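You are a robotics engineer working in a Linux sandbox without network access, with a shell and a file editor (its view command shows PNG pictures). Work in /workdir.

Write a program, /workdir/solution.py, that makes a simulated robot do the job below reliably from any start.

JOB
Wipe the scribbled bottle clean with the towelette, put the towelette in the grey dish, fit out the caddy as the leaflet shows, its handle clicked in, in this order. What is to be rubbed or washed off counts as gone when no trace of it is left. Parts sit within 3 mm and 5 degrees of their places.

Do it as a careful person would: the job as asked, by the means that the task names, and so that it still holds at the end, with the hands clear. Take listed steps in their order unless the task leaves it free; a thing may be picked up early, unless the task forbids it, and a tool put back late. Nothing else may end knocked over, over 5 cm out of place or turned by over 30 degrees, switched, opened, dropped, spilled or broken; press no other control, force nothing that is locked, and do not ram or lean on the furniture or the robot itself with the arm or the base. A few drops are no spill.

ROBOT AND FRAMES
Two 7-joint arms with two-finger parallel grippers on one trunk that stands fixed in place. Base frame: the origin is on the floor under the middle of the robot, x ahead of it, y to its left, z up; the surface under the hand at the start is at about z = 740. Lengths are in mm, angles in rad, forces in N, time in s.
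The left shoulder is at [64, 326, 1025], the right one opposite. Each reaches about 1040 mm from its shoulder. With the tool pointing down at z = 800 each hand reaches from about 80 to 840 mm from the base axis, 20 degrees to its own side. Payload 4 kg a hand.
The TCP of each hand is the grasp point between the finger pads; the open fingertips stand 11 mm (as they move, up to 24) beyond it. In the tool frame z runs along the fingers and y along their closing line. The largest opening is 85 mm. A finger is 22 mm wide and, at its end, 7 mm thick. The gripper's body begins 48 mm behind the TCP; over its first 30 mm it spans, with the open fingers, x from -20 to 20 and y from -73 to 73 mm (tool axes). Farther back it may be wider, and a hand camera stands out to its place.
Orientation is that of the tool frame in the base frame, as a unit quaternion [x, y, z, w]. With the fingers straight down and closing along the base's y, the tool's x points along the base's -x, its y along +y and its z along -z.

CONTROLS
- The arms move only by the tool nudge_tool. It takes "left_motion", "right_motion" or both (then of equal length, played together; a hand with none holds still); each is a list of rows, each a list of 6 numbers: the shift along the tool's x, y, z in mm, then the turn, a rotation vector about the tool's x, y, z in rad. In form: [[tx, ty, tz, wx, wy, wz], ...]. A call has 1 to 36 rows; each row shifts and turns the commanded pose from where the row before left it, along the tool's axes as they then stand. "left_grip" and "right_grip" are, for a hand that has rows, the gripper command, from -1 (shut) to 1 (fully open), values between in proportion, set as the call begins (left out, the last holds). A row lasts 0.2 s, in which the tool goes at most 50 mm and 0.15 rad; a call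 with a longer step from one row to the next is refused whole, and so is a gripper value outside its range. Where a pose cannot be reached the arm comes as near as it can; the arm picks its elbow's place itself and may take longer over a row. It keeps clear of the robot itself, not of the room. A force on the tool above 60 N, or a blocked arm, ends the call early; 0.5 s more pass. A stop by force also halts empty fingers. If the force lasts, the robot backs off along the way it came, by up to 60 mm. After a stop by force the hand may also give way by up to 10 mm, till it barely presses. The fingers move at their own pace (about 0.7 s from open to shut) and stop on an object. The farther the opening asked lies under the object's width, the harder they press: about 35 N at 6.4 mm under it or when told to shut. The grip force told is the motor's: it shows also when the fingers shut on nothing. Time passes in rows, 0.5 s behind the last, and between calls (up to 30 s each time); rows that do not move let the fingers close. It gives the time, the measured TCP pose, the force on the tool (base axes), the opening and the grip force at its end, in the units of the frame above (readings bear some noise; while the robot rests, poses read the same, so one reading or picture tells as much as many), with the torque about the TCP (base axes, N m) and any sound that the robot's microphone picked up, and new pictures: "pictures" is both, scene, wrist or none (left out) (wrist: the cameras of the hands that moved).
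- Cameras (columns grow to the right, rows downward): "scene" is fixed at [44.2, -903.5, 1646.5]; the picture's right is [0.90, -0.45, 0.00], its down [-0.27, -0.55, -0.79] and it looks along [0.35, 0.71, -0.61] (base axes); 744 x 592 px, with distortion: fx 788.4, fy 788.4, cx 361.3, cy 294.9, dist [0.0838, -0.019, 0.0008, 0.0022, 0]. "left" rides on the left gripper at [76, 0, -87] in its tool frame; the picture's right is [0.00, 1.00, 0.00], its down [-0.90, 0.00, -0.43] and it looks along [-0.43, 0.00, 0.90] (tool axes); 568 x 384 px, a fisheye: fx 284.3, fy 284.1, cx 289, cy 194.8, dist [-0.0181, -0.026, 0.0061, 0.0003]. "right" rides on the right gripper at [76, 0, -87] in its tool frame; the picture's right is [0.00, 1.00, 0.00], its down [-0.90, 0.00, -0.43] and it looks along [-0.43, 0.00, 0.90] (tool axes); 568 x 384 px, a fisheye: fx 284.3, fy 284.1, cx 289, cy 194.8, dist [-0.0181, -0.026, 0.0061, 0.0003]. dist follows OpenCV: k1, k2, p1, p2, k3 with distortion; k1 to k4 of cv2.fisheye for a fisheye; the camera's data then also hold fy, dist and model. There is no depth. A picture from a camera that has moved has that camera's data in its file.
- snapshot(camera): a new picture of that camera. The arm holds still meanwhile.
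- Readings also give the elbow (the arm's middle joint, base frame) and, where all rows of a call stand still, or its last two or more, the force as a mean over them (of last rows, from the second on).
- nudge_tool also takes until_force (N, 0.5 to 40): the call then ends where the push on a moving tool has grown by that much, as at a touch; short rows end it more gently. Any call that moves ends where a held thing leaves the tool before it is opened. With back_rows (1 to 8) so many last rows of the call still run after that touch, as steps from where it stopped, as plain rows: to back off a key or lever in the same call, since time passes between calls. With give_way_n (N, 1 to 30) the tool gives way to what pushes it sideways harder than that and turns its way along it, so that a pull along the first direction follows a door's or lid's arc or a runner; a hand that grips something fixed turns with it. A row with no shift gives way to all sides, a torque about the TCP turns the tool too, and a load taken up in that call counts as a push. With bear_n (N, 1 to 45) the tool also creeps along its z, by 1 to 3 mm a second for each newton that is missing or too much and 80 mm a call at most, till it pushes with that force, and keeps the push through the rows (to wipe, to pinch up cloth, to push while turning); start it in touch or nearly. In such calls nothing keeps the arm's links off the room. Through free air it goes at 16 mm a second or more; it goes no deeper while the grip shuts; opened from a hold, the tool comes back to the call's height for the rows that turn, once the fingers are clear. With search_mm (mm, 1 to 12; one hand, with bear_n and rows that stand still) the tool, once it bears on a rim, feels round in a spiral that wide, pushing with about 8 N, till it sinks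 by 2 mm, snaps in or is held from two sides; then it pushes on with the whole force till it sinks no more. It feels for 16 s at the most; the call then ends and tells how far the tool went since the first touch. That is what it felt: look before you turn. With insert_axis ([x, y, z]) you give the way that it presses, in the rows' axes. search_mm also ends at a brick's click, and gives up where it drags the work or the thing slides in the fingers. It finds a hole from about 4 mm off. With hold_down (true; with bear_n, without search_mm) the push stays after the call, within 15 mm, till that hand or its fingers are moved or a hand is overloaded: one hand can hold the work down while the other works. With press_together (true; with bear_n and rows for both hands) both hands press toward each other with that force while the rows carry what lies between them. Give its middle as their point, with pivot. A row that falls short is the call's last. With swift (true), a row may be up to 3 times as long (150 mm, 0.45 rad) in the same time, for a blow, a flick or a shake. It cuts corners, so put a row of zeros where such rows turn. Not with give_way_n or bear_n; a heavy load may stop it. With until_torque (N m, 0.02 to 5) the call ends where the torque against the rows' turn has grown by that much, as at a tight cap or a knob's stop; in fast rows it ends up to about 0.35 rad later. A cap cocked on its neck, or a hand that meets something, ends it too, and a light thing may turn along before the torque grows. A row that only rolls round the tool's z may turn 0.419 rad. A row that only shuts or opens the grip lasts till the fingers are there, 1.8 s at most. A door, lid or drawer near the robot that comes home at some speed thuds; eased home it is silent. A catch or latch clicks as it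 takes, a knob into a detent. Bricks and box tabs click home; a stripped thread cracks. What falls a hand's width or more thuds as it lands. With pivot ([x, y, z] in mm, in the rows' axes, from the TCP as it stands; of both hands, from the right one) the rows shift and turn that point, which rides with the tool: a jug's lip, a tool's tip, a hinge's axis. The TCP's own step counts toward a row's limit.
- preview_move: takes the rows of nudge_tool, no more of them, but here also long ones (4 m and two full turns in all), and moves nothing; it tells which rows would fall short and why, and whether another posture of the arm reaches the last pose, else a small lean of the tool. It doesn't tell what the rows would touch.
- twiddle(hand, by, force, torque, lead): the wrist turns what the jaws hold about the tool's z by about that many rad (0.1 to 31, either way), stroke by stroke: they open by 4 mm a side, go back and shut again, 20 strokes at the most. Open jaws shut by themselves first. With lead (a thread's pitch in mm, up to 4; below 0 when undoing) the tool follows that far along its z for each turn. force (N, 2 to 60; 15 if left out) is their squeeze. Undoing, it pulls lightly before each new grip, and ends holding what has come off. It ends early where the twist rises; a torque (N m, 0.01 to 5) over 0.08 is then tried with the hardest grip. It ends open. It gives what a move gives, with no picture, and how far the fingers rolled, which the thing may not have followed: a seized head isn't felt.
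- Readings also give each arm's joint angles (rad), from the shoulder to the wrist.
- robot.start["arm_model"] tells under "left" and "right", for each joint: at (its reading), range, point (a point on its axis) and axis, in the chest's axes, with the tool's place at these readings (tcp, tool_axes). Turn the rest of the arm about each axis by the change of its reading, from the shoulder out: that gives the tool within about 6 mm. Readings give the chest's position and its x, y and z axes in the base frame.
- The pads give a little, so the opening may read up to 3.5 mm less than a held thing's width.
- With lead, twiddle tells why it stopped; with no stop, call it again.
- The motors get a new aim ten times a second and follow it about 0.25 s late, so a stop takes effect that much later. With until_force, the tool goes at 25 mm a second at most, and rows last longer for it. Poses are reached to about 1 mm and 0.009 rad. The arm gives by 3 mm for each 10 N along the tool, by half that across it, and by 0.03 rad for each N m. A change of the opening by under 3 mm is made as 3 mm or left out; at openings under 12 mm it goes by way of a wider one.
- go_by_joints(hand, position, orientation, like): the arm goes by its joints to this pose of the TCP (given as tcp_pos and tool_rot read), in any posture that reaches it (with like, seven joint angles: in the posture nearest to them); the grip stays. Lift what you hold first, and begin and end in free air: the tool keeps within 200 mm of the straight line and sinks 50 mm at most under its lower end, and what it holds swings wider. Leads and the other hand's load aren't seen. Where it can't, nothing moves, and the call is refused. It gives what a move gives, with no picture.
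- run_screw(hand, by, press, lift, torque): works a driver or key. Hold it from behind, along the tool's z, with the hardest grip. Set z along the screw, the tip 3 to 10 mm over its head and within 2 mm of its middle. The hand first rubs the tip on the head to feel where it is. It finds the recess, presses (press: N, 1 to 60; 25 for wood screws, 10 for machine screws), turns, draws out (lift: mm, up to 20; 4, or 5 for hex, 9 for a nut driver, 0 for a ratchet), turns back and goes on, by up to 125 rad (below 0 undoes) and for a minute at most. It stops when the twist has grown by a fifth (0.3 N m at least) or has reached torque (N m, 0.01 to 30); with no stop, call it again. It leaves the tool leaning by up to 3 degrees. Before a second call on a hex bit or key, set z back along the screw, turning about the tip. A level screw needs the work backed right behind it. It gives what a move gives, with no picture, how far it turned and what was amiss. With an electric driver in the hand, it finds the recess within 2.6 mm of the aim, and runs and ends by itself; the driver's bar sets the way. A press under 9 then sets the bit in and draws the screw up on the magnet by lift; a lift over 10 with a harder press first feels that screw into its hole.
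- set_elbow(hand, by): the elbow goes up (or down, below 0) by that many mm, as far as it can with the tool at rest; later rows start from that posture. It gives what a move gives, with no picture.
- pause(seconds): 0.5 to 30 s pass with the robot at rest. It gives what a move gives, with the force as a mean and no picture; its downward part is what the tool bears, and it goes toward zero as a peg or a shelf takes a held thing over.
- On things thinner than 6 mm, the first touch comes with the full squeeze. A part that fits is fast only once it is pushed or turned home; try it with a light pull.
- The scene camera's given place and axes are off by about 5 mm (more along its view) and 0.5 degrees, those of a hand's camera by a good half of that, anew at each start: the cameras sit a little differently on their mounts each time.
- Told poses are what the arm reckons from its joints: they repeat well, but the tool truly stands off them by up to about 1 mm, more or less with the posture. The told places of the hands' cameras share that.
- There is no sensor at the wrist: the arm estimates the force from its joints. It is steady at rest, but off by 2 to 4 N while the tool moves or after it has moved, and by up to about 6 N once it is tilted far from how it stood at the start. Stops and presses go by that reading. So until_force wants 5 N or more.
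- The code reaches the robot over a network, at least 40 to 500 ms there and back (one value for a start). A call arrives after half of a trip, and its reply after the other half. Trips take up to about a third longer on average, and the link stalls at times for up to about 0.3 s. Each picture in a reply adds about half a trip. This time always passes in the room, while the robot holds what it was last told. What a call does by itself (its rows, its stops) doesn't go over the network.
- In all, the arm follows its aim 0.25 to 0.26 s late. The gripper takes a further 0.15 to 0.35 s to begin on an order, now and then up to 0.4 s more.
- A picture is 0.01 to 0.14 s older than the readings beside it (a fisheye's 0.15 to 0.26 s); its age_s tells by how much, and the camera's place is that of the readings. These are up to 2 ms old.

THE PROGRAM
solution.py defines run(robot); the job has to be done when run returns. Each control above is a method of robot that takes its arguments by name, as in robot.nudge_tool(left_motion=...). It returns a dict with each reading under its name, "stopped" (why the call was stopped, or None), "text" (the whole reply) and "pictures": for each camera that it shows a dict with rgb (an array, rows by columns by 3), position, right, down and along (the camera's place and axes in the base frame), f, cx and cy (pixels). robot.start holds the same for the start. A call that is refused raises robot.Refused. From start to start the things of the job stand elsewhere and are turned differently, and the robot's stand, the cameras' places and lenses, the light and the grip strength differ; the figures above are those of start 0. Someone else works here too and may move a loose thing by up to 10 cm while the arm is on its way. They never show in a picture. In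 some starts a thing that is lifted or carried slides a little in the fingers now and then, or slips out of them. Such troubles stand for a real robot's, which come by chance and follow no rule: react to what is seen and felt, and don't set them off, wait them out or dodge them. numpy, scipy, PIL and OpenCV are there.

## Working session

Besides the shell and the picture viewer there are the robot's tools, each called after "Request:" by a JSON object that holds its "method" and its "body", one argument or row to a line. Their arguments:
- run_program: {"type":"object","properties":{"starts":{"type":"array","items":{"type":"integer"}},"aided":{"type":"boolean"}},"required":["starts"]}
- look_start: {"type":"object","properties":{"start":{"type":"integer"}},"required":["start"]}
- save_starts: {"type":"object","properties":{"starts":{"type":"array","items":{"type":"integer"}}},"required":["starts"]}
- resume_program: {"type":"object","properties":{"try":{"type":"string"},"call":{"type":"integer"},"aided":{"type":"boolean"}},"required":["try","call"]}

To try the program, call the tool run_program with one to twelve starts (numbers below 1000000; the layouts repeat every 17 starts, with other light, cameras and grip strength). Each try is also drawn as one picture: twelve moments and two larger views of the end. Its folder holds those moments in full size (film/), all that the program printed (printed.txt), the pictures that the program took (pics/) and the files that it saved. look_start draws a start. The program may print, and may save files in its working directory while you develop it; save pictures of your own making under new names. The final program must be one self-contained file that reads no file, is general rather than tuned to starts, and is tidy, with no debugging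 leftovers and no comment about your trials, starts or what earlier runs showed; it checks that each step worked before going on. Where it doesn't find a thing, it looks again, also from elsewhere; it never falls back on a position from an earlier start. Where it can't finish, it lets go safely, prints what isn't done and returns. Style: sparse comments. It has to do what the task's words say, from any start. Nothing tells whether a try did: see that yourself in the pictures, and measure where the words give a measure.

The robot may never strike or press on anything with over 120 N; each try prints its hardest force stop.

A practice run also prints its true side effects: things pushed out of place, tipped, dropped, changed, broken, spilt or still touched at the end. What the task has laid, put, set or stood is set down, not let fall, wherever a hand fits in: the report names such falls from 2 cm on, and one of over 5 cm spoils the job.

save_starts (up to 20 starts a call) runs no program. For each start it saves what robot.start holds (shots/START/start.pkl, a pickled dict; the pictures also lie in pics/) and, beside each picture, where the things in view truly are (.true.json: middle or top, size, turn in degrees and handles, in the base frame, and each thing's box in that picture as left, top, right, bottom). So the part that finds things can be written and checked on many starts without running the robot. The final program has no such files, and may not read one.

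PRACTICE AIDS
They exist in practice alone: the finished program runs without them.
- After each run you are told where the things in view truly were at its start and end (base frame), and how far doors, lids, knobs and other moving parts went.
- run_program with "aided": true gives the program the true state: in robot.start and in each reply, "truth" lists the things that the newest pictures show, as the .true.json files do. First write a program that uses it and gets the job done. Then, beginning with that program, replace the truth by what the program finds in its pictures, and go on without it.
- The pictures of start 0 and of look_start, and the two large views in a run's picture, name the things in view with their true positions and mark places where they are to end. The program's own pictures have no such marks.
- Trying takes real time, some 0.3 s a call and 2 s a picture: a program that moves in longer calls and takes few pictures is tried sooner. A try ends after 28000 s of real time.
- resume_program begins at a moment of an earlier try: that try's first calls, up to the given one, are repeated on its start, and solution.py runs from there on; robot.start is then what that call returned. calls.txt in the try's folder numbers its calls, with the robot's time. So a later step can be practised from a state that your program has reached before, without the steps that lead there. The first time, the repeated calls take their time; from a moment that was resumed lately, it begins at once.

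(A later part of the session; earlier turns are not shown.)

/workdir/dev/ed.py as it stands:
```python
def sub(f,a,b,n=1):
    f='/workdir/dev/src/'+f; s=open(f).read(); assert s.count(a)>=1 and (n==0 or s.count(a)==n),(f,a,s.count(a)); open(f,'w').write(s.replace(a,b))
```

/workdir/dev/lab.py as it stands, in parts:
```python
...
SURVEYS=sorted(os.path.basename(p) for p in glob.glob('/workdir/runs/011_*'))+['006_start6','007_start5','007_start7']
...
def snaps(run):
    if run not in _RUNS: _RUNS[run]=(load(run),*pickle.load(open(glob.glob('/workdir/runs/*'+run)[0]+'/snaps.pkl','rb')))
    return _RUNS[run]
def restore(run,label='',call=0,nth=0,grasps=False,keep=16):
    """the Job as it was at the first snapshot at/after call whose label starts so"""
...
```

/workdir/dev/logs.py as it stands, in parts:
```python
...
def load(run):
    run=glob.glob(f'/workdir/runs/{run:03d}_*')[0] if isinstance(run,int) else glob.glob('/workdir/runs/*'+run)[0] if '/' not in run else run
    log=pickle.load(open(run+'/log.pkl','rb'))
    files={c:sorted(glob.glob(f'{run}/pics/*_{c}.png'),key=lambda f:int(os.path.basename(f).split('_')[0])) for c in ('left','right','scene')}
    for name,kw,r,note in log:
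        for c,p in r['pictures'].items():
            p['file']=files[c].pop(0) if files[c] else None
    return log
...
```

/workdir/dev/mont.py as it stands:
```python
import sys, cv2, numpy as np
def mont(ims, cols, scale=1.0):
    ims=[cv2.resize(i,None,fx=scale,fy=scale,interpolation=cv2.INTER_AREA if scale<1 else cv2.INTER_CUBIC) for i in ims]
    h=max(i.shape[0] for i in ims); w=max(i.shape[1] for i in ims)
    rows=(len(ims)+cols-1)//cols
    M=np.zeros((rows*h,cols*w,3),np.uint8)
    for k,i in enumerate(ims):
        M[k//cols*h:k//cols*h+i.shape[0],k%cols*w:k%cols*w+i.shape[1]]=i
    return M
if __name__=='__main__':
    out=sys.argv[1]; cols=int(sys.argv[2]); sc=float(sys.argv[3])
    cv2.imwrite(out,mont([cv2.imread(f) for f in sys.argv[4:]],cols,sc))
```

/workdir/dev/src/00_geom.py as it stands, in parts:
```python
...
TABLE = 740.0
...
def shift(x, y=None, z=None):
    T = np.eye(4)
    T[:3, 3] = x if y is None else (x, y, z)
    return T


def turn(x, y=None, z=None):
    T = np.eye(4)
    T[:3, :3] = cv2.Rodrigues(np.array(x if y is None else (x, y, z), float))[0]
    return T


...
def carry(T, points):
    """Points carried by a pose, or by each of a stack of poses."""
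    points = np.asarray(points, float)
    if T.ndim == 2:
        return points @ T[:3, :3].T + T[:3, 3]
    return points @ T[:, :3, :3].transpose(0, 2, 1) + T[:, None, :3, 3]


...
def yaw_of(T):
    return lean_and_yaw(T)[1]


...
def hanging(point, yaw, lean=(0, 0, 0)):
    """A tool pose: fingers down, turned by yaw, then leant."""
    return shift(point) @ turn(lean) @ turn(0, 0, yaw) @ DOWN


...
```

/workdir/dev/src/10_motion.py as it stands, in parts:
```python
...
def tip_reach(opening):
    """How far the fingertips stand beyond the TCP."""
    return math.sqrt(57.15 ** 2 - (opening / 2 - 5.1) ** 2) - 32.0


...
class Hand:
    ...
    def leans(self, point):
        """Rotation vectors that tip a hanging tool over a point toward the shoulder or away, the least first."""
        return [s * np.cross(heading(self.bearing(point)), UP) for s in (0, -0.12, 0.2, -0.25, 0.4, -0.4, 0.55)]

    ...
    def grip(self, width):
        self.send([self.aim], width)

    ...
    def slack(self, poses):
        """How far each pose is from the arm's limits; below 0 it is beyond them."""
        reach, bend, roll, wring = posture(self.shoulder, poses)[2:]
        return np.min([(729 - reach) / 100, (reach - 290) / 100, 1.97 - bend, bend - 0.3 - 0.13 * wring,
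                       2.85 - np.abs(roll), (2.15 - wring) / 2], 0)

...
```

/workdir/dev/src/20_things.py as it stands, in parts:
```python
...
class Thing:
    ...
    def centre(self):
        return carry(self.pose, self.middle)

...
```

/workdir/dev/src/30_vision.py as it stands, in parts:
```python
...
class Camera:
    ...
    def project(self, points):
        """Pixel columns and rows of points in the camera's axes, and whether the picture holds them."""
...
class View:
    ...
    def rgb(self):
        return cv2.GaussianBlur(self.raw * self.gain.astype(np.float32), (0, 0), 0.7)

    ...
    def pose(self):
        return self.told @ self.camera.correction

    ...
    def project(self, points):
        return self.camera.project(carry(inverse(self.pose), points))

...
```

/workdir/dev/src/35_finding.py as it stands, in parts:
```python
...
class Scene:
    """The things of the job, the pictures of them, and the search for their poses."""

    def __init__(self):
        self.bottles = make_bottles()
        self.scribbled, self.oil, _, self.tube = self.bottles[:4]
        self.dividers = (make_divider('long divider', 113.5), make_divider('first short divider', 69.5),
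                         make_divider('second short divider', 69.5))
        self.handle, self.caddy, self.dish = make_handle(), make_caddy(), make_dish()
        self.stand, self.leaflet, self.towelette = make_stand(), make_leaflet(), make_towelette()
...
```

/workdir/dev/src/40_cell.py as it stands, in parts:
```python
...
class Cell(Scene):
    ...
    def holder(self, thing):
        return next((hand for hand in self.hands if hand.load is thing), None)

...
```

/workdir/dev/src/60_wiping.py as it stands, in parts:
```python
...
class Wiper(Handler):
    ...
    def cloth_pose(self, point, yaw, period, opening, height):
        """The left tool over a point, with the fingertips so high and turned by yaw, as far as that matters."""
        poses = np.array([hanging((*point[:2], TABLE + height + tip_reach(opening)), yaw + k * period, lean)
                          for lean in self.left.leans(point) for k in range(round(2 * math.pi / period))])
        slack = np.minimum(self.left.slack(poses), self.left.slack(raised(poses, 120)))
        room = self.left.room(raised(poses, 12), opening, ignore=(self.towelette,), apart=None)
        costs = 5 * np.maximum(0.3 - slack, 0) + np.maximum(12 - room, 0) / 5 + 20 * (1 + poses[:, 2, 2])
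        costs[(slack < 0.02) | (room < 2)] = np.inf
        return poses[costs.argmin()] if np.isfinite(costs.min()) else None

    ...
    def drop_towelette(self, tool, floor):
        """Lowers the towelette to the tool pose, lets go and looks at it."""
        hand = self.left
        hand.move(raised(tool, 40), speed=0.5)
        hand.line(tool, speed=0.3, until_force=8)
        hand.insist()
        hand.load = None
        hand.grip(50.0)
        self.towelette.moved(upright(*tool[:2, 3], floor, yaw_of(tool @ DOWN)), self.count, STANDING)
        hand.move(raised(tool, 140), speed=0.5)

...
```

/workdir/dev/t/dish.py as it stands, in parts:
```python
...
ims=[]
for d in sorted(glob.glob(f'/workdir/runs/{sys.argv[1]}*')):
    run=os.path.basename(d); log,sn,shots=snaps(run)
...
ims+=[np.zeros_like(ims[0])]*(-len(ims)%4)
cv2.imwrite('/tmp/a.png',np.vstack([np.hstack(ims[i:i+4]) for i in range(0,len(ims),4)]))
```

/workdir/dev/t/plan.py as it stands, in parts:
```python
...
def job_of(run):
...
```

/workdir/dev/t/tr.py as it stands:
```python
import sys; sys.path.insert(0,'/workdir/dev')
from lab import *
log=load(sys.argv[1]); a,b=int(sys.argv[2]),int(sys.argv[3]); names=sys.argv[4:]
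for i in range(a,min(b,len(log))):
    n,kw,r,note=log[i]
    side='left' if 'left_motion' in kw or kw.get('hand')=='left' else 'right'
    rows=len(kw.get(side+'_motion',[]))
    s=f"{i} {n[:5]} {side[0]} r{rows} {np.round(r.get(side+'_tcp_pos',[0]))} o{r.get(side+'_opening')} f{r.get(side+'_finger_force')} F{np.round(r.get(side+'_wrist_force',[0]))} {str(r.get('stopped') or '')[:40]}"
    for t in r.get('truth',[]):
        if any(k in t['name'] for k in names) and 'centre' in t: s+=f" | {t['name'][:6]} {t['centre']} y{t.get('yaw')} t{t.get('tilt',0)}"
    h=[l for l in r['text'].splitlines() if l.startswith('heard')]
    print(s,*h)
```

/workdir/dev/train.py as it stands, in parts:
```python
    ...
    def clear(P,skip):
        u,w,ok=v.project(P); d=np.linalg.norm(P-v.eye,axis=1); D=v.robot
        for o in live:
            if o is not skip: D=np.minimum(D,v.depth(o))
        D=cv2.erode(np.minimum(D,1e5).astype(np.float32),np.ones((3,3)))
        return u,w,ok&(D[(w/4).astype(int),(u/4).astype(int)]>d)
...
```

```bash
cd /workdir/dev; python3 rep.py 019; for s in $(seq 112 123); do echo -n "$s: "; grep "marked ->" ../runs/019_start$s/out.txt | sed 's/.*-> //' | tr '\n' ' '; echo; done
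```

```text
== 019_start112 calls 417 takes bott10 long1 firs1 seco1 oil1 foam2 crea1 deod1 talc1 hand1 side 2 rest 5 pass 0
   135 left hand was stopped: stopped: the held thing left the tool x2
   172 conditioner bottle is not where it was 
   199 right hand was stopped: stopped: the held thing left the tool 
   284 bath foam is not where it was 
   410 The job is done. 
   true misfit  co 1.3/1 oi 1.2/1 fo 1.3/-1 tu 0.7/-1 de 0.9/0 ta 0.2/-73
== 019_start113 calls 315 takes bott2 long1 firs1 seco1 oil1 foam1 crea1 deod1 talc1 hand1 side 1 rest 1 pass 0
   307 The job is done. 
   true misfit  co 0.5/0 oi 0.3/1 fo 1.2/1 tu 1.4/1 de 0.3/0 ta 0.5/48
== 019_start114 calls 336 takes bott2 long1 firs1 seco1 oil1 foam1 crea1 deod2 talc1 hand1 side 2 rest 1 pass 0
   329 The job is done. 
   true misfit  co 1.3/1 oi 0.9/2 fo 0.6/1 tu 1.9/0 de 1.1/1 ta 0.7/50
== 019_start115 calls 405 takes bott2 long1 firs1 seco1 oil1 foam2 crea1 deod2 talc4 hand1 side 4 rest 2 pass 0
   237 left hand was stopped: stopped: the held thing left the tool x2
   398 The job is done. 
   true misfit  co 0.7/1 oi 0.9/1 fo 0.4/0 tu 1.9/1 de 1.4/1 ta 1.2/24
== 019_start116 calls 316 takes bott2 long1 firs1 seco1 oil1 foam1 crea1 deod1 talc1 hand1 side 1 rest 1 pass 0
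   308 The job is done. 
   true misfit  co 1.3/0 oi 0.9/0 fo 1.3/-1 tu 0.8/-1 de 0.9/1 ta 2.2/-35
== 019_start117 calls 387 takes bott3 long1 firs1 seco1 oil1 foam2 crea1 deod1 talc2 hand1 side 2 rest 1 pass 0
   33 towelette was not caught 
   200 left hand was stopped: stopped: the held thing left the tool 
   380 The job is done. 
   true misfit  co 1.6/0 oi 0.9/-1 fo 2.0/0 tu 0.6/-2 de 1.1/0 ta 0.9/64
== 019_start118 calls 371 takes bott3 long1 firs1 seco1 oil1 foam1 crea2 deod1 talc1 hand1 side 4 rest 1 pass 0
   367 The job is done. 
   true misfit  co 1.5/0 oi 0.9/0 fo 0.2/1 tu 1.2/0 de 0.7/0 ta 1.1/-37
== 019_start119 calls 338 takes bott3 long1 firs2 seco1 oil2 foam1 crea1 deod1 talc1 hand1 side 1 rest 2 pass 0
   112 left hand was stopped: stopped: the held thing left the tool 
   181 right hand was stopped: stopped: the held thing left the tool 
   330 The job is done. 
   true misfit  co 1.6/0 oi 1.2/2 fo 1.0/0 tu 0.2/0 de 1.8/0 ta 1.6/-41
== 019_start120 calls 355 takes bott4 long1 firs1 seco1 oil1 foam1 crea1 deod1 talc1 hand1 side 1 rest 2 pass 0
   346 The job is done. 
   true misfit  co 1.5/1 oi 1.8/0 fo 2.4/-1 tu 1.4/1 de 0.6/-2 ta 0.9/-46
== 019_start121 calls 443 takes bott5 long1 firs1 seco1 oil1 foam1 crea2 deod2 talc2 hand1 side 4 rest 2 pass 0
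   34 right hand was stopped: stopped: the held thing left the tool 
   95 bath foam is not where it was 
   335 right hand was stopped: stopped: the held thing left the tool 
   435 The job is done. 
   true misfit  co 1.1/-1 oi 1.7/0 fo 2.0/0 tu 1.2/-1 de 1.3/3 ta 0.6/27
== 019_start122 calls 434 takes bott2 long1 firs1 seco1 oil1 foam1 crea2 deod1 talc1 hand1 side 1 rest 1 pass 0
   32 towelette was not caught x4
   137 towelette is not where it was 
   426 The job is done. 
   true misfit  co 1.2/1 oi 1.6/0 fo 1.8/1 tu 1.5/-1 de 1.3/1 ta 0.4/-47
== 019_start123 calls 382 takes bott2 long1 firs1 seco1 oil2 foam1 crea2 deod1 talc2 hand1 side 2 rest 1 pass 0
   162 hair oil is not where it was 
   375 The job is done. 
   true misfit  co 0.4/1 oi 1.0/0 fo 1.4/-1 tu 0.6/0 de 1.1/-1 ta 1.7/-61
112: None (1607, 939) (1575, 744) (0, 733) (0, 827) 
113: (1874, 879) (1547, 805) (0, 71) (8, 44) 
114: (0, 0) None None (1865, 857) (1581, 821) (0, 694) (0, 306) 
115: (1772, 845) (1449, 829) (0, 0) (0, 0) 
116: None (1600, 882) (1581, 838) (0, 649) (0, 82) 
117: (0, 0) None None (1634, 937) (1411, 797) (0, 0) (0, 0) 
118: None (16, 18) (1769, 813) (1526, 731) (0, 379) (0, 92) 
119: (1710, 861) (1655, 902) (0, 16) (0, 0) 
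120: None (1811, 798) (1510, 843) (0, 744) (0, 400) 
121: (1632, 863) None (1447, 756) (1482, 894) (57, 672) (0, 813) (0, 835) 
122: None (0, 0) (1791, 859) (1504, 834) (0, 247) (0, 199) 
123: None (0, 0) (1720, 875) (1516, 832) (0, 352) (0, 77) 
```

```bash
cd /workdir/dev; cat > t/lastface.py <<'E'
import sys; sys.path.insert(0,"/workdir/dev")
from lab import *
import lab
ims=[]
for d in sorted(glob.glob(f'/workdir/runs/{sys.argv[1]}*')):
    run=os.path.basename(d); log,sn,shots=snaps(run)
    ns=sorted({s[0] for s in sn if s[1].startswith('marked')})
    J=restore(run,'marked',ns[-1],keep=2); t=J.scribbled; h=J.holder(t)
    v=[v for v in J.views if not h or v.side==h.side][-1]
    u,w,_=v.project(carry(t.pose,(0,0,55))); s=2
    im=cv2.resize(np.clip(v.rgb()*1.7,0,255).astype(np.uint8)[...,::-1],None,fx=s,fy=s,interpolation=cv2.INTER_CUBIC)
    im=cv2.getRectSubPix(im,(240,400),(float(u*s),float(w*s))); cv2.putText(im,run[9:]+' %.0f'%math.degrees(math.asin(t.pose[2,2])),(3,15),0,.5,(0,255,255)); ims.append(im); lab._RUNS.clear()
ims+=[np.zeros_like(ims[0])]*(-len(ims)%6)
cv2.imwrite('/tmp/a.png',np.vstack([np.hstack(ims[i:i+6]) for i in range(0,len(ims),6)]))
E
python3 t/lastface.py 019; python3 t/tr.py 019_start122 22 75 towel | cut -c1-150; grep -n "towel" ../runs/019_start122/out.txt | cut -c1-150 | head -40
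```

```text
22 nudge r r32 [ 428. -186.  893.] o85.3 f0.0 F[2. 0. 0.]  | towele [403.0, 119.0, 745.0] yNone t0
23 nudge r r1 [ 428. -186.  893.] o85.3 f0.0 F[ 1. -0.  0.]  | towele [403.0, 119.0, 745.0] yNone t0
24 nudge l r25 [403. 122. 898.] o50.4 f0.1 F[-1. -0.  0.]  | towele [403.0, 119.0, 745.0] yNone t0
25 nudge l r1 [404. 122. 899.] o50.4 f0.1 F[-1. -0.  0.]  | towele [403.0, 119.0, 745.0] yNone t0
26 nudge l r1 [403. 128. 899.] o50.4 f0.1 F[-1. -1. -1.]  | towele [403.0, 119.0, 745.0] yNone t0
27 nudge l r5 [403. 127. 789.] o50.4 f0.1 F[ 0.  1. -0.]  | towele [403.0, 119.0, 745.0] yNone t0
28 nudge l r2 [402. 128. 769.] o50.4 f0.0 F[-1. -1.  0.]  | towele [403.0, 119.0, 744.0] yNone t0
29 nudge l r5 [403. 128. 765.] o50.8 f0.6 F[-0.  1.  5.]  | towele [403.0, 119.0, 744.0] yNone t0
30 nudge l r7 [404. 128. 766.] o0.0 f36.4 F[1. 0. 6.]  | towele [378.0, 119.0, 743.0] yNone t0
31 nudge l r6 [403. 128. 883.] o0.0 f36.4 F[-0. -1.  0.]  | towele [378.0, 119.0, 744.0] yNone t0
32 nudge l r4 [411. 124. 952.] o0.0 f36.3 F[-1. -1. -2.]  | towele [378.0, 119.0, 744.0] yNone t0
33 nudge r r4 [ 446. -171.  959.] o85.3 f0.1 F[ 0.  0. -0.]  | towele [378.0, 119.0, 744.0] yNone t0
34 nudge l r9 [376. 187. 943.] o85.3 f0.1 F[ 1. -1.  0.]  | towele [378.0, 119.0, 744.0] yNone t0
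35 nudge l r1 [376. 186. 943.] o85.3 f0.1 F[ 1. -1.  0.]  | towele [378.0, 119.0, 744.0] yNone t0
36 nudge l r9 [ 431.  460. 1068.] o85.3 f0.0 F[-1. -1.  1.]  | towele [378.0, 119.0, 744.0] yNone t0
37 nudge r r10 [418.  23. 927.] o85.3 f0.0 F[ 2. -1. -1.]  | towele [378.0, 119.0, 744.0] yNone t0
38 nudge r r1 [419.  23. 927.] o85.3 f0.0 F[ 1. -1. -1.]  | towele [378.0, 119.0, 744.0] yNone t0
39 nudge r r14 [ 430. -462. 1070.] o85.3 f0.1 F[ 1.  1. -3.]  | towele [378.0, 119.0, 744.0] yNone t0
40 nudge l r11 [377. 116. 896.] o50.4 f0.1 F[-1. -1.  0.]  | towele [378.0, 119.0, 744.0] yNone t0
41 nudge l r1 [377. 117. 897.] o50.4 f0.0 F[-1. -0. -0.]  | towele [378.0, 119.0, 744.0] yNone t0
42 nudge l r1 [377. 126. 896.] o50.4 f0.1 F[-0. -0.  1.]  | towele [378.0, 119.0, 744.0] yNone t0
43 nudge l r5 [378. 125. 789.] o50.4 f0.0 F[0. 1. 0.]  | towele [378.0, 119.0, 744.0] yNone t0
44 nudge l r2 [378. 125. 769.] o50.4 f0.0 F[ 0. -1.  1.]  | towele [378.0, 119.0, 744.0] yNone t0
45 nudge l r5 [379. 126. 764.] o50.8 f0.7 F[1. 0. 6.]  | towele [378.0, 119.0, 743.0] yNone t0
46 nudge l r7 [379. 125. 765.] o0.0 f35.3 F[0. 1. 6.]  | towele [353.0, 120.0, 743.0] yNone t0
47 nudge l r6 [379. 126. 883.] o0.0 f34.2 F[-2. -0. -1.]  | towele [353.0, 120.0, 743.0] yNone t0
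48 nudge l r4 [386. 121. 953.] o0.0 f35.1 F[ 0. -0. -1.]  | towele [353.0, 120.0, 743.0] yNone t0
49 nudge l r5 [369. 153. 952.] o85.3 f0.2 F[ 1. -1.  1.]  | towele [353.0, 120.0, 743.0] yNone t0
50 nudge l r1 [369. 153. 952.] o85.3 f0.1 F[ 1. -2.  1.]  | towele [353.0, 120.0, 743.0] yNone t0
51 nudge l r11 [437. 258. 896.] o85.3 f0.1 F[ 2. -2.  1.]  | towele [353.0, 120.0, 743.0] yNone t0
52 nudge l r1 [437. 258. 897.] o85.3 f0.0 F[ 2. -3.  1.]  | towele [353.0, 120.0, 743.0] yNone t0
53 nudge l r11 [353. 131. 897.] o50.4 f0.1 F[-1.  1. -0.]  | towele [353.0, 120.0, 743.0] yNone t0
54 nudge l r1 [353. 130. 897.] o50.4 f0.0 F[-0.  1.  0.]  | towele [353.0, 120.0, 743.0] yNone t0
55 nudge l r1 [360. 124. 897.] o50.4 f0.0 F[-1.  0. -1.]  | towele [353.0, 120.0, 743.0] yNone t0
56 nudge l r5 [359. 124. 787.] o50.4 f0.1 F[-0. -0.  0.]  | towele [353.0, 120.0, 743.0] yNone t0
57 nudge l r2 [361. 124. 769.] o50.4 f0.0 F[-0.  0.  0.]  | towele [353.0, 120.0, 743.0] yNone t0
58 nudge l r5 [361. 124. 764.] o50.8 f1.6 F[0. 0. 6.]  | towele [353.0, 120.0, 743.0] yNone t0
59 nudge l r7 [360. 123. 766.] o0.0 f36.1 F[1. 1. 5.]  | towele [327.0, 122.0, 742.0] yNone t0
60 nudge l r6 [361. 123. 884.] o0.0 f35.9 F[ 1.  0. -1.]  | towele [327.0, 122.0, 742.0] yNone t0
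61 nudge l r4 [368. 118. 953.] o0.0 f36.2 F[0. 0. 0.]  | towele [327.0, 122.0, 742.0] yNone t0
62 nudge l r4 [351. 151. 952.] o85.3 f0.1 F[-0.  1.  0.]  | towele [327.0, 122.0, 742.0] yNone t0
63 nudge l r1 [351. 151. 952.] o85.3 f0.0 F[ 0.  1. -0.]  | towele [327.0, 122.0, 742.0] yNone t0
64 nudge l r11 [421. 256. 897.] o85.3 f0.1 F[ 2. -1.  0.]  | towele [327.0, 122.0, 742.0] yNone t0
65 nudge l r1 [420. 256. 897.] o85.3 f0.1 F[ 2. -1. -0.]  | towele [327.0, 122.0, 742.0] yNone t0
66 nudge l r20 [326. 133. 897.] o50.4 f0.0 F[ 0. -1.  0.]  | towele [327.0, 122.0, 742.0] yNone t0
67 nudge l r1 [326. 132. 897.] o50.4 f0.0 F[ 0. -1.  0.]  | towele [327.0, 122.0, 742.0] yNone t0
68 nudge l r2 [347. 134. 897.] o50.4 f0.0 F[-1.  0.  0.]  | towele [327.0, 122.0, 742.0] yNone t0
69 nudge l r5 [347. 136. 787.] o50.4 f0.1 F[ 0. -1. -1.]  | towele [327.0, 122.0, 742.0] yNone t0
70 nudge l r2 [346. 136. 768.] o50.4 f0.1 F[0. 0. 0.]  | towele [327.0, 122.0, 742.0] yNone t0
71 nudge l r5 [348. 135. 764.] o50.4 f1.3 F[-1.  0.  6.]  | towele [327.0, 121.0, 742.0] yNone t0
72 nudge l r7 [348. 136. 765.] o0.0 f35.7 F[-0. -1.  6.]  | towele [305.0, 124.0, 735.0] yNone t0
73 nudge l r6 [347. 136. 882.] o0.0 f36.4 F[ 1.  0. -2.]  | towele [305.0, 124.0, 735.0] yNone t0
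74 nudge l r4 [355. 130. 952.] o0.0 f36.0 F[-0. -1. -1.]  | towele [305.0, 124.0, 735.0] yNone t0
7:    towelette [404. 121. 743.] y89 t0 ERR [ 0.7  2.4 -2. ] 89.2 tNone
26:[24] take_towelette 
27: [32] doubt towelette ->
28:Trying again: the towelette was not caught
30:[34] locate towelette
31: [39] hunt towelette -> [377 117 740] True
34:[39] take_towelette 
35: [48] doubt towelette ->
36:Trying again: the towelette was not caught
38:[49] locate towelette
39: [53] hunt towelette -> [353 131 740] True
42:[53] take_towelette 
43: [61] doubt towelette ->
44:Trying again: the towelette was not caught
46:[62] locate towelette
47: [66] hunt towelette -> [327 133 740] True
50:[66] take_towelette 
51: [74] doubt towelette ->
52:Trying again: the towelette was not caught
54:[75] locate towelette
55: [79] hunt towelette -> [331 132 740] True
58:[79] take_towelette 
74:[129] drop_towelette 
76:[133] towelette_in_dish -> False
77:[135] take_towelette 
78: [137] doubt towelette ->
79:Trying again: the towelette is not where it was
81:[139] locate towelette
82: [141] hunt towelette -> [415 397 743] False
83: [144] hunt towelette -> [415 393 743] False
84: [147] hunt towelette -> [415 392 743] False
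85: [149] hunt towelette -> [392 388 740] False
86: [167] hunt towelette -> [413 407 743] False
87: [169] hunt towelette -> [418 393 743] False
88: [171] hunt towelette -> [388 368 740] True
91:[171] towelette_in_dish -> False
92:[173] take_towelette 
94:[184] drop_towelette 
96:[188] towelette_in_dish -> True
```

View /tmp/a.png

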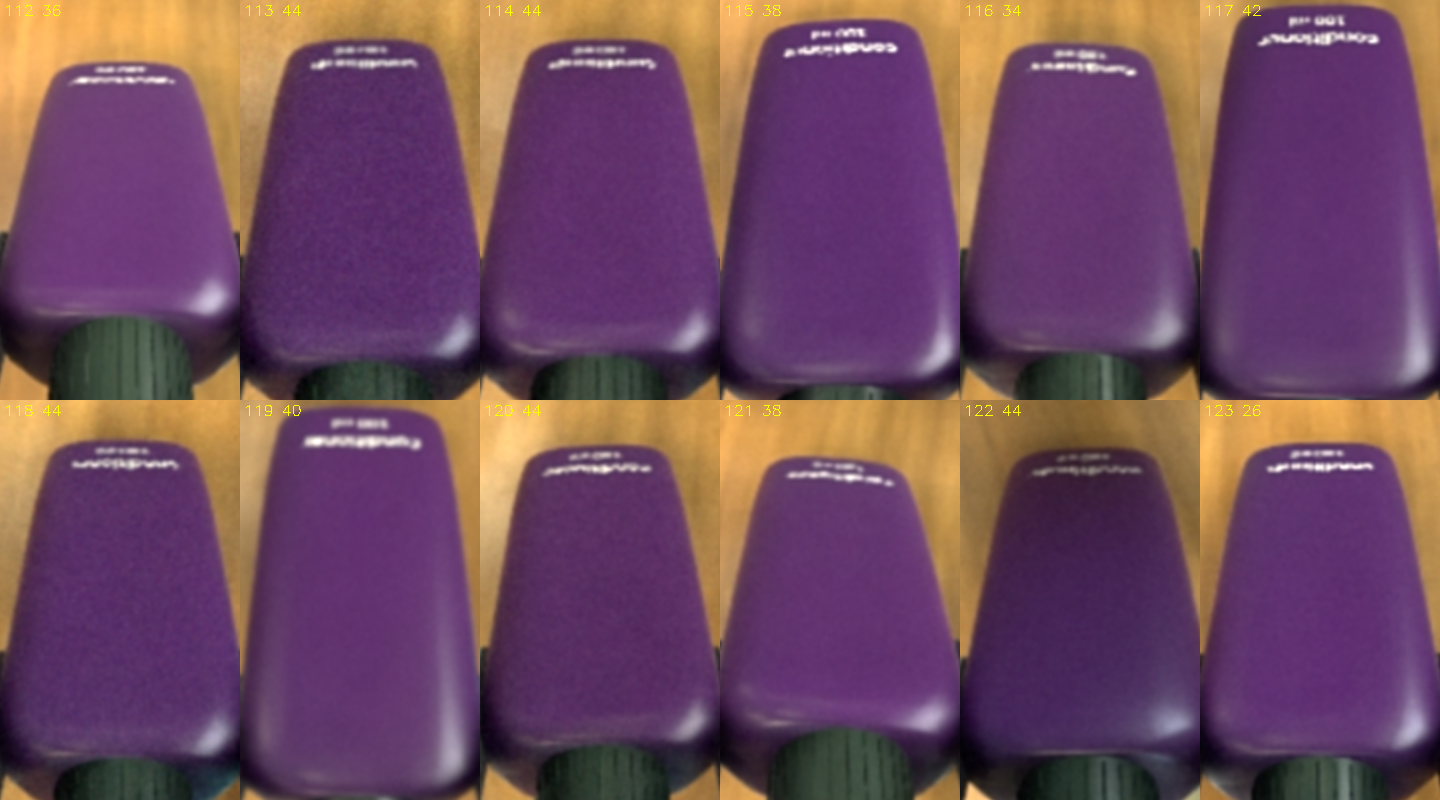

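```bash
cd /workdir/dev; cat > t/nw.py <<'E'
import sys; sys.path.insert(0,'/workdir/dev')
from lab import *
for d in sorted(glob.glob('/workdir/runs/019*')):
    log=load(os.path.basename(d)); s=d[-3:]
    for i,(n,kw,r,note) in enumerate(log):
        if kw.get('left_grip')==-1 and kw.get('bear_n')==6:
            R=Rotation.from_quat(r['left_tool_rot']).as_matrix(); s+=f"  y-tilt {R[2,1]:.2f} x-tilt {R[2,0]:.2f} -> {log[i+1][2]['left_opening']}"
    print(s)
log=load('019_start122'); ims=[]
for i in range(128,192):
    for side,p in log[i][2]['pictures'].items():
        if i<139 or 168<i:
            im=rgb(p) if rgb(p) is not None else p['rgb']; im=np.ascontiguousarray(p['rgb'][...,::-1]); cv2.putText(im,str(i),(3,15),0,.5,(0,255,255)); ims.append(im)
ims+=[np.zeros_like(ims[0])]*(-len(ims)%3)
cv2.imwrite('/tmp/a.png',np.vstack([np.hstack(ims[i:i+3]) for i in range(0,len(ims),3)]))
E
python3 t/nw.py; grep -n "def cloth_heap" -A22 src/35_finding.py
```

```text
112  y-tilt -0.00 x-tilt 0.00 -> 1.5
113  y-tilt -0.00 x-tilt 0.01 -> 2.0
114  y-tilt -0.04 x-tilt -0.11 -> 1.7
115  y-tilt -0.03 x-tilt -0.11 -> 2.0
116  y-tilt -0.00 x-tilt 0.00 -> 1.5
117  y-tilt 0.10 x-tilt -0.06 -> 0.0  y-tilt -0.06 x-tilt -0.10 -> 1.5
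118  y-tilt 0.00 x-tilt -0.00 -> 1.9
119  y-tilt -0.07 x-tilt -0.10 -> 1.5
120  y-tilt -0.01 x-tilt -0.01 -> 1.5
121  y-tilt 0.00 x-tilt -0.00 -> 1.9
122  y-tilt 0.10 x-tilt -0.06 -> 0.0  y-tilt 0.10 x-tilt -0.05 -> 0.0  y-tilt 0.09 x-tilt -0.06 -> 0.0  y-tilt -0.11 x-tilt 0.06 -> 0.0  y-tilt 0.02 x-tilt -0.11 -> 1.5  y-tilt 0.04 x-tilt -0.23 -> 2.0
123  y-tilt -0.00 x-tilt 0.00 -> 1.5
323:    def cloth_heap(self, pose, views):
324-        """The middle of the pale patch on the table near a pose, or None."""
325-        steps = np.arange(-110, 111, 4)
326-        grid = pose[:3, 3] + np.stack(np.meshgrid(steps, steps, 6), -1)[:, :, 0]
327-        votes = np.zeros(grid.shape[:2])
328-        for sight in self.sights(self.towelette, views):
329-            u, v, shown = sight.view.project(grid)
330-            shown &= coarse(sight.near, u, v) > np.linalg.norm(grid - sight.view.eye, axis=-1) - 10
331-            fit = 2 * View.match[sight.view.code(u, v), PALE] - 1
332-            votes += shown * np.where(fit > 0, fit * (coarse(sight.trust, u, v) > 0.5), 1.5 * fit)
333-        depth = ndimage.distance_transform_edt(np.pad(votes > 0.3, 1))[1:-1, 1:-1]
334-        return grid[depth > 0.75 * depth.max()].mean(0) if depth.max() > 3.5 else None
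335-
336-    def find_leaflet(self, views):
337-        """The leaflet leans back at the far side of the table."""
338-        sights = self.sights(self.leaflet, views)
339-        poses = np.array([upright(x, y, TABLE, yaw - math.pi / 2) for x in range(700, 1100, 30)
340-                          for y in range(-400, 500, 40) for yaw in (-0.3, 0, 0.3)])
341-        return self.climb(sights, poses, np.array([20, 25, 0, 0, 0, 0.12]))
342-
343-    def find_kit(self, views, members):
344-        """Finds the stand by the parts that wait in it."""
345-        kit = make_kit({thing: self.slots[thing] for thing in members})
```

View /tmp/a.png

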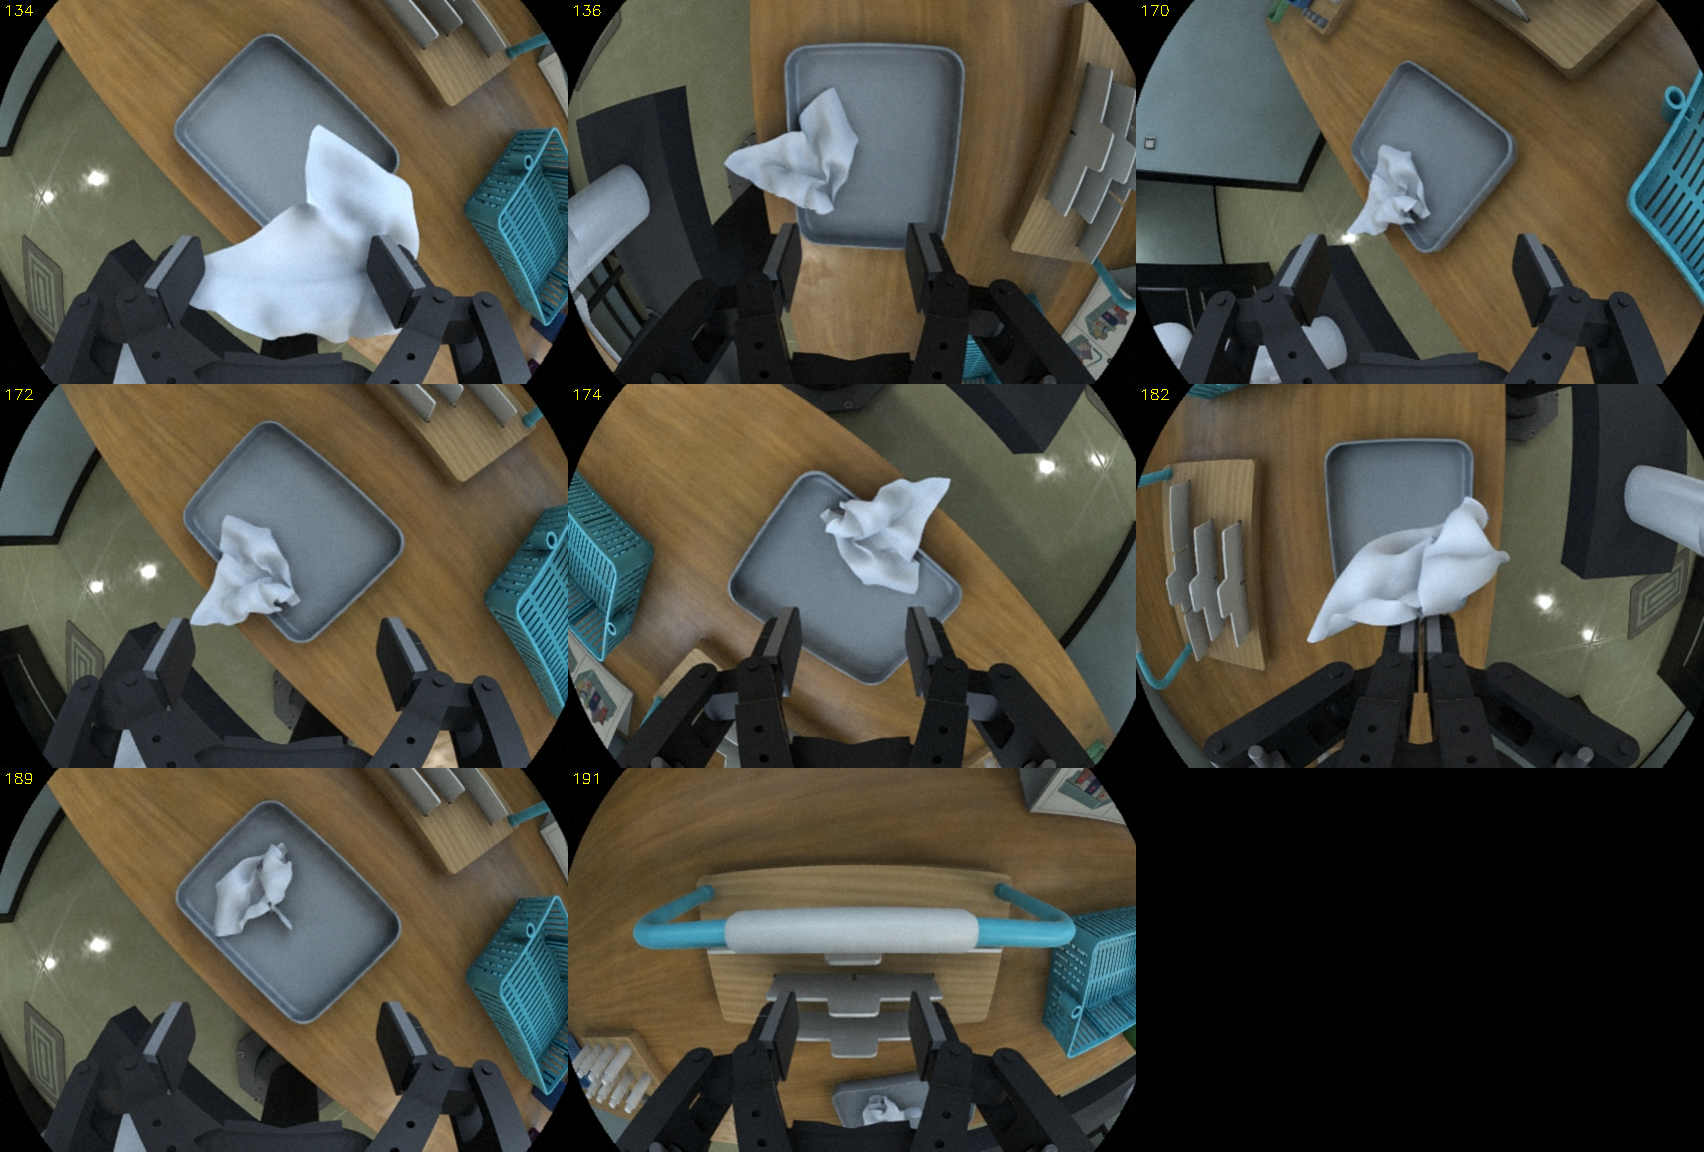

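```bash
cd /workdir/dev; python3 - <<'E'
from ed import sub
sub('60_wiping.py','''        """The left tool over a point, with the fingertips so high and turned by yaw, as far as that matters."""
        poses = np.array([hanging((*point[:2], TABLE + height + tip_reach(opening)), yaw + k * period, lean)
                          for lean in self.left.leans(point) for k in range(round(2 * math.pi / period))])
''','''        """The left tool over a point, with both fingertips so high and turned by yaw, as far as that matters."""
        poses = np.array([hanging((*point[:2], TABLE + height), yaw + k * period) @ turn(0, pitch, 0)
                          for pitch in (0, 0.12, -0.12, 0.25, -0.25, 0.4, -0.4)
                          for k in range(round(2 * math.pi / period))]) @ shift(0, 0, -tip_reach(opening))
''')
sub('60_wiping.py','''        costs = 5 * np.maximum(0.3 - slack, 0) + np.maximum(12 - room, 0) / 5 + 20 * (1 + poses[:, 2, 2])''','''        costs = 5 * np.maximum(0.2 - slack, 0) + np.maximum(12 - room, 0) / 5 + 4 * np.abs(poses[:, 2, 0])''')
sub('60_wiping.py','''        hand.grip(50.0)
        self.towelette.moved''','''        hand.grip(70.0)
        self.towelette.moved''')
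E
grep -v "track\|close_on" ../runs/019_start112/out.txt | sed -n 18,100p | cut -c1-170; python3 - <<'E'
import sys; sys.path.insert(0,'/workdir/dev'); sys.path.insert(0,'/workdir/dev/t')
from plan import *
for run in SURVEYS:
    J=job_of(run); s=run[-7:]
    for t,per,o,hh in ((J.towelette,math.pi/2,50,7),(J.dish,math.pi,3,11),(J.dish,math.pi/4,3,11)):
        T=J.cloth_pose(t.centre,yaw_of(t.pose),per,o,hh); s+=' | '+('None' if T is None else f'{t.centre[:2].round()} p{T[2,0]:.2f} s{J.left.slack(T[None])[0]:.2f}')
    print(s)
E
```

```text
[20] find_scribble 
 [22] marked -> None
 [22] marked -> (1607, 939)
= -> [511 -326 806] y-62 t0 ERR [0.1 -0.5 0.3] 0.8 t0
[22] plan conditioner bottle -> (goal right <wipe c1.0 w54> [480 110 753] None)
[22] take_towelette 
[30] plan conditioner bottle -> (goal right <wipe c1.0 w54> [480 110 753] None)
[30] take right conditioner bottle <wipe c1.0 w54>
[40] check_grasp right -> [478 58 813] y178 t52 ERR [-0.4 -1.2 0.3] 0.8 t52 slid [0 0 0] [0 0 0]
[41] lower right -> -1.74
[42] rub 
 [43] marked -> (1575, 744)
 [53] marked -> (0, 733)
 [63] marked -> (0, 827)
[63] set_down right
 [65] check_grasp right -> [501 -0 851] y180 t0 ERR [1 -1.2 -0.5] -0.2 t0 slid [-1.7 0.4 0.9] [-0.3 3.6 0.1]
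 [66] lower right -> -0.19
[73] drop_towelette 
[77] towelette_in_dish -> True
[79] plan long divider -> (goal left <seat c0.1 w39> [666 -10 744] None)
[79] take left long divider <seat c0.1 w39>
[85] seat left
 [88] check_grasp left -> [666 -10 871] y-87 t0 ERR [-0.2 -1.3 -1.5] 0.1 t0 slid [-0.6 0 1.8] [-0.3 -0.4 -0.1]
 [91] lower left -> -0.92
[95] plan first short divider -> (goal left <seat c0.3 w39> [669 -48 743] None)
[95] take left first short divider <seat c0.3 w39>
[101] seat left
 [103] check_grasp left -> [668 -49 864] y-177 t0 ERR [-0.6 0.5 -1.7] -0.0 t0 slid [-2.7 0 8.1] [-0.1 0.4 -0.2]
 [105] check_grasp left -> [668 -47 872] y-177 t0 ERR [-0.7 0.1 -2.1] -0.1 t0 slid [-2.9 0.1 8.7] [-0.2 0.3 -0.1]
 [108] lower left -> -1.02
[112] plan second short divider -> (goal left <seat c0.0 w39> [665 29 743] None)
[112] take left second short divider <seat c0.0 w39>
[118] seat left
 [120] check_grasp left -> [665 28 871] y3 t0 ERR [0.3 -1.8 -1.5] 0.0 t0 slid [-0.6 0.1 1.3] [-0.2 -0.1 -0.2]
 [125] lower left -> -0.44
[129] plan conditioner bottle -> (goal left <seat c0.2 w32> [699 68 743] None)
[129] take left conditioner bottle <seat c0.2 w32>
[135] seat left
Trying again: the left hand was stopped: stopped in row 12 (left hand): the held thing left the tool; the commanded pose is now the measured one
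[136] recover 
 [136] doubt conditioner bottle ->
[136] locate conditioner bottle
 [140] hunt conditioner bottle -> [531 117 756] True
= -> [593 140 756] y110 t90 ERR [0.3 -1.4 -0.1] 0.3 t90
[140] plan conditioner bottle -> (rest right <carry c4.6 w54> [566 -0 756] None)
[140] take right conditioner bottle <carry c4.6 w54>
[147] set_down right
 [149] check_grasp right -> [499 -1 800] y-90 t90 ERR [0.1 -0.5 -0.2] -0.0 t90 slid [0 0 0] [0 0 0]
 [150] lower right -> -0.67
[154] plan conditioner bottle -> (rest left <carry c1.5 w54> [500 0 740] None)
[154] take left conditioner bottle <carry c1.5 w54>
[163] set_down left
Trying again: the left hand was stopped: stopped in row 11 (left hand): the held thing left the tool; the commanded pose is now the measured one
[165] recover 
 [165] doubt conditioner bottle ->
[166] locate conditioner bottle
 [170] hunt conditioner bottle -> [527 9 756] True
= -> [480 -37 756] y-46 t90 ERR [-0.1 -1.7 0 ] 0.1 t90
[170] plan conditioner bottle -> (rest left <carry c1.7 w54> [500 120 740] None)
[170] take left conditioner bottle <carry c1.7 w54>
 [172] doubt conditioner bottle ->
Trying again: the conditioner bottle is not where it was
[172] recover 
[173] locate conditioner bottle
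 [175] hunt conditioner bottle -> [507 -56 756] True
= -> [460 -102 756] y-45 t90 ERR [0 -2 -0.4] -0.3 t90
[175] plan conditioner bottle -> (rest left <carry c2.0 w54> [560 -320 740] None)
[175] take left conditioner bottle <carry c2.0 w54>
[181] set_down left
  [183] side_view left
 [183] check_grasp left -> [559 -320 849] y-0 t0 ERR [-0.4 1 -1.2] 2.7 t0 slid [-1.5 -0 0.4] [-0.1 0.1 -0 ]
 [188] lower left -> -1.81
[192] plan conditioner bottle -> (goal right <seat c1.1 w54> [699 68 743] None)
[192] take right conditioner bottle <seat c1.1 w54>
[199] seat right
Trying again: the right hand was stopped: stopped in row 22 (right hand): the held thing left the tool; the commanded pose is now the measured one
[201] recover 
 [201] doubt conditioner bottle ->
[202] locate conditioner bottle
 [206] hunt conditioner bottle -> [567 -283 756] True
= -> [606 -230 756] y-36 t90 ERR [-0.1 -0.8 0.1] 0.1 t90
[206] plan conditioner bottle -> (rest right <carry c1.7 w54> [580 -240 740] None)
[206] take right conditioner bottle <carry c1.7 w54>
start17 | [353. 119.] p-0.12 s0.24 | [363. 390.] p0.12 s0.03 | [363. 390.] p-0.12 s0.19
start18 | [453. -31.] p0.00 s0.45 | [463. 240.] p0.00 s0.22 | [463. 240.] p0.00 s0.22
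start19 | [503. 119.] p0.00 s0.37 | [513. 390.] p0.00 s0.31 | [513. 390.] p0.00 s0.31
start20 | [403. 119.] p0.00 s0.18 | [413. 390.] p0.00 s0.10 | [413. 390.] p0.00 s0.10
start21 | [503.  69.] p0.00 s0.24 | [513. 340.] p0.00 s0.31 | [513. 340.] p0.00 s0.31
start25 | [503. 169.] p0.00 s0.33 | [513. 440.] p0.00 s0.33 | [513. 440.] p0.00 s0.33
start26 | [453.  69.] p0.00 s0.29 | [463. 340.] p0.00 s0.20 | [463. 340.] p0.00 s0.20
start27 | [503.  19.] p0.00 s0.32 | [513. 290.] p0.00 s0.31 | [513. 290.] p0.00 s0.31
start28 | [453.  19.] p0.00 s0.38 | [463. 290.] p0.00 s0.20 | [463. 290.] p0.00 s0.20
start29 | [453. 119.] p0.00 s0.20 | [463. 390.] p0.00 s0.21 | [463. 390.] p0.00 s0.21
start30 | [453. 169.] p0.00 s0.23 | [463. 440.] p0.00 s0.23 | [463. 440.] p0.00 s0.23
start31 | [403.  19.] p0.00 s0.31 | [413. 290.] p0.00 s0.10 | [413. 290.] p0.12 s0.20
_start6 | [353.  69.] p0.00 s0.16 | [363. 340.] p0.39 s0.17 | [363. 340.] p-0.12 s0.19
_start5 | [403. 119.] p0.00 s0.18 | [413. 390.] p0.00 s0.10 | [413. 390.] p0.00 s0.10
_start7 | [353. 169.] p-0.12 s0.20 | [363. 440.] p0.00 s0.03 | [363. 440.] p-0.12 s0.21
```

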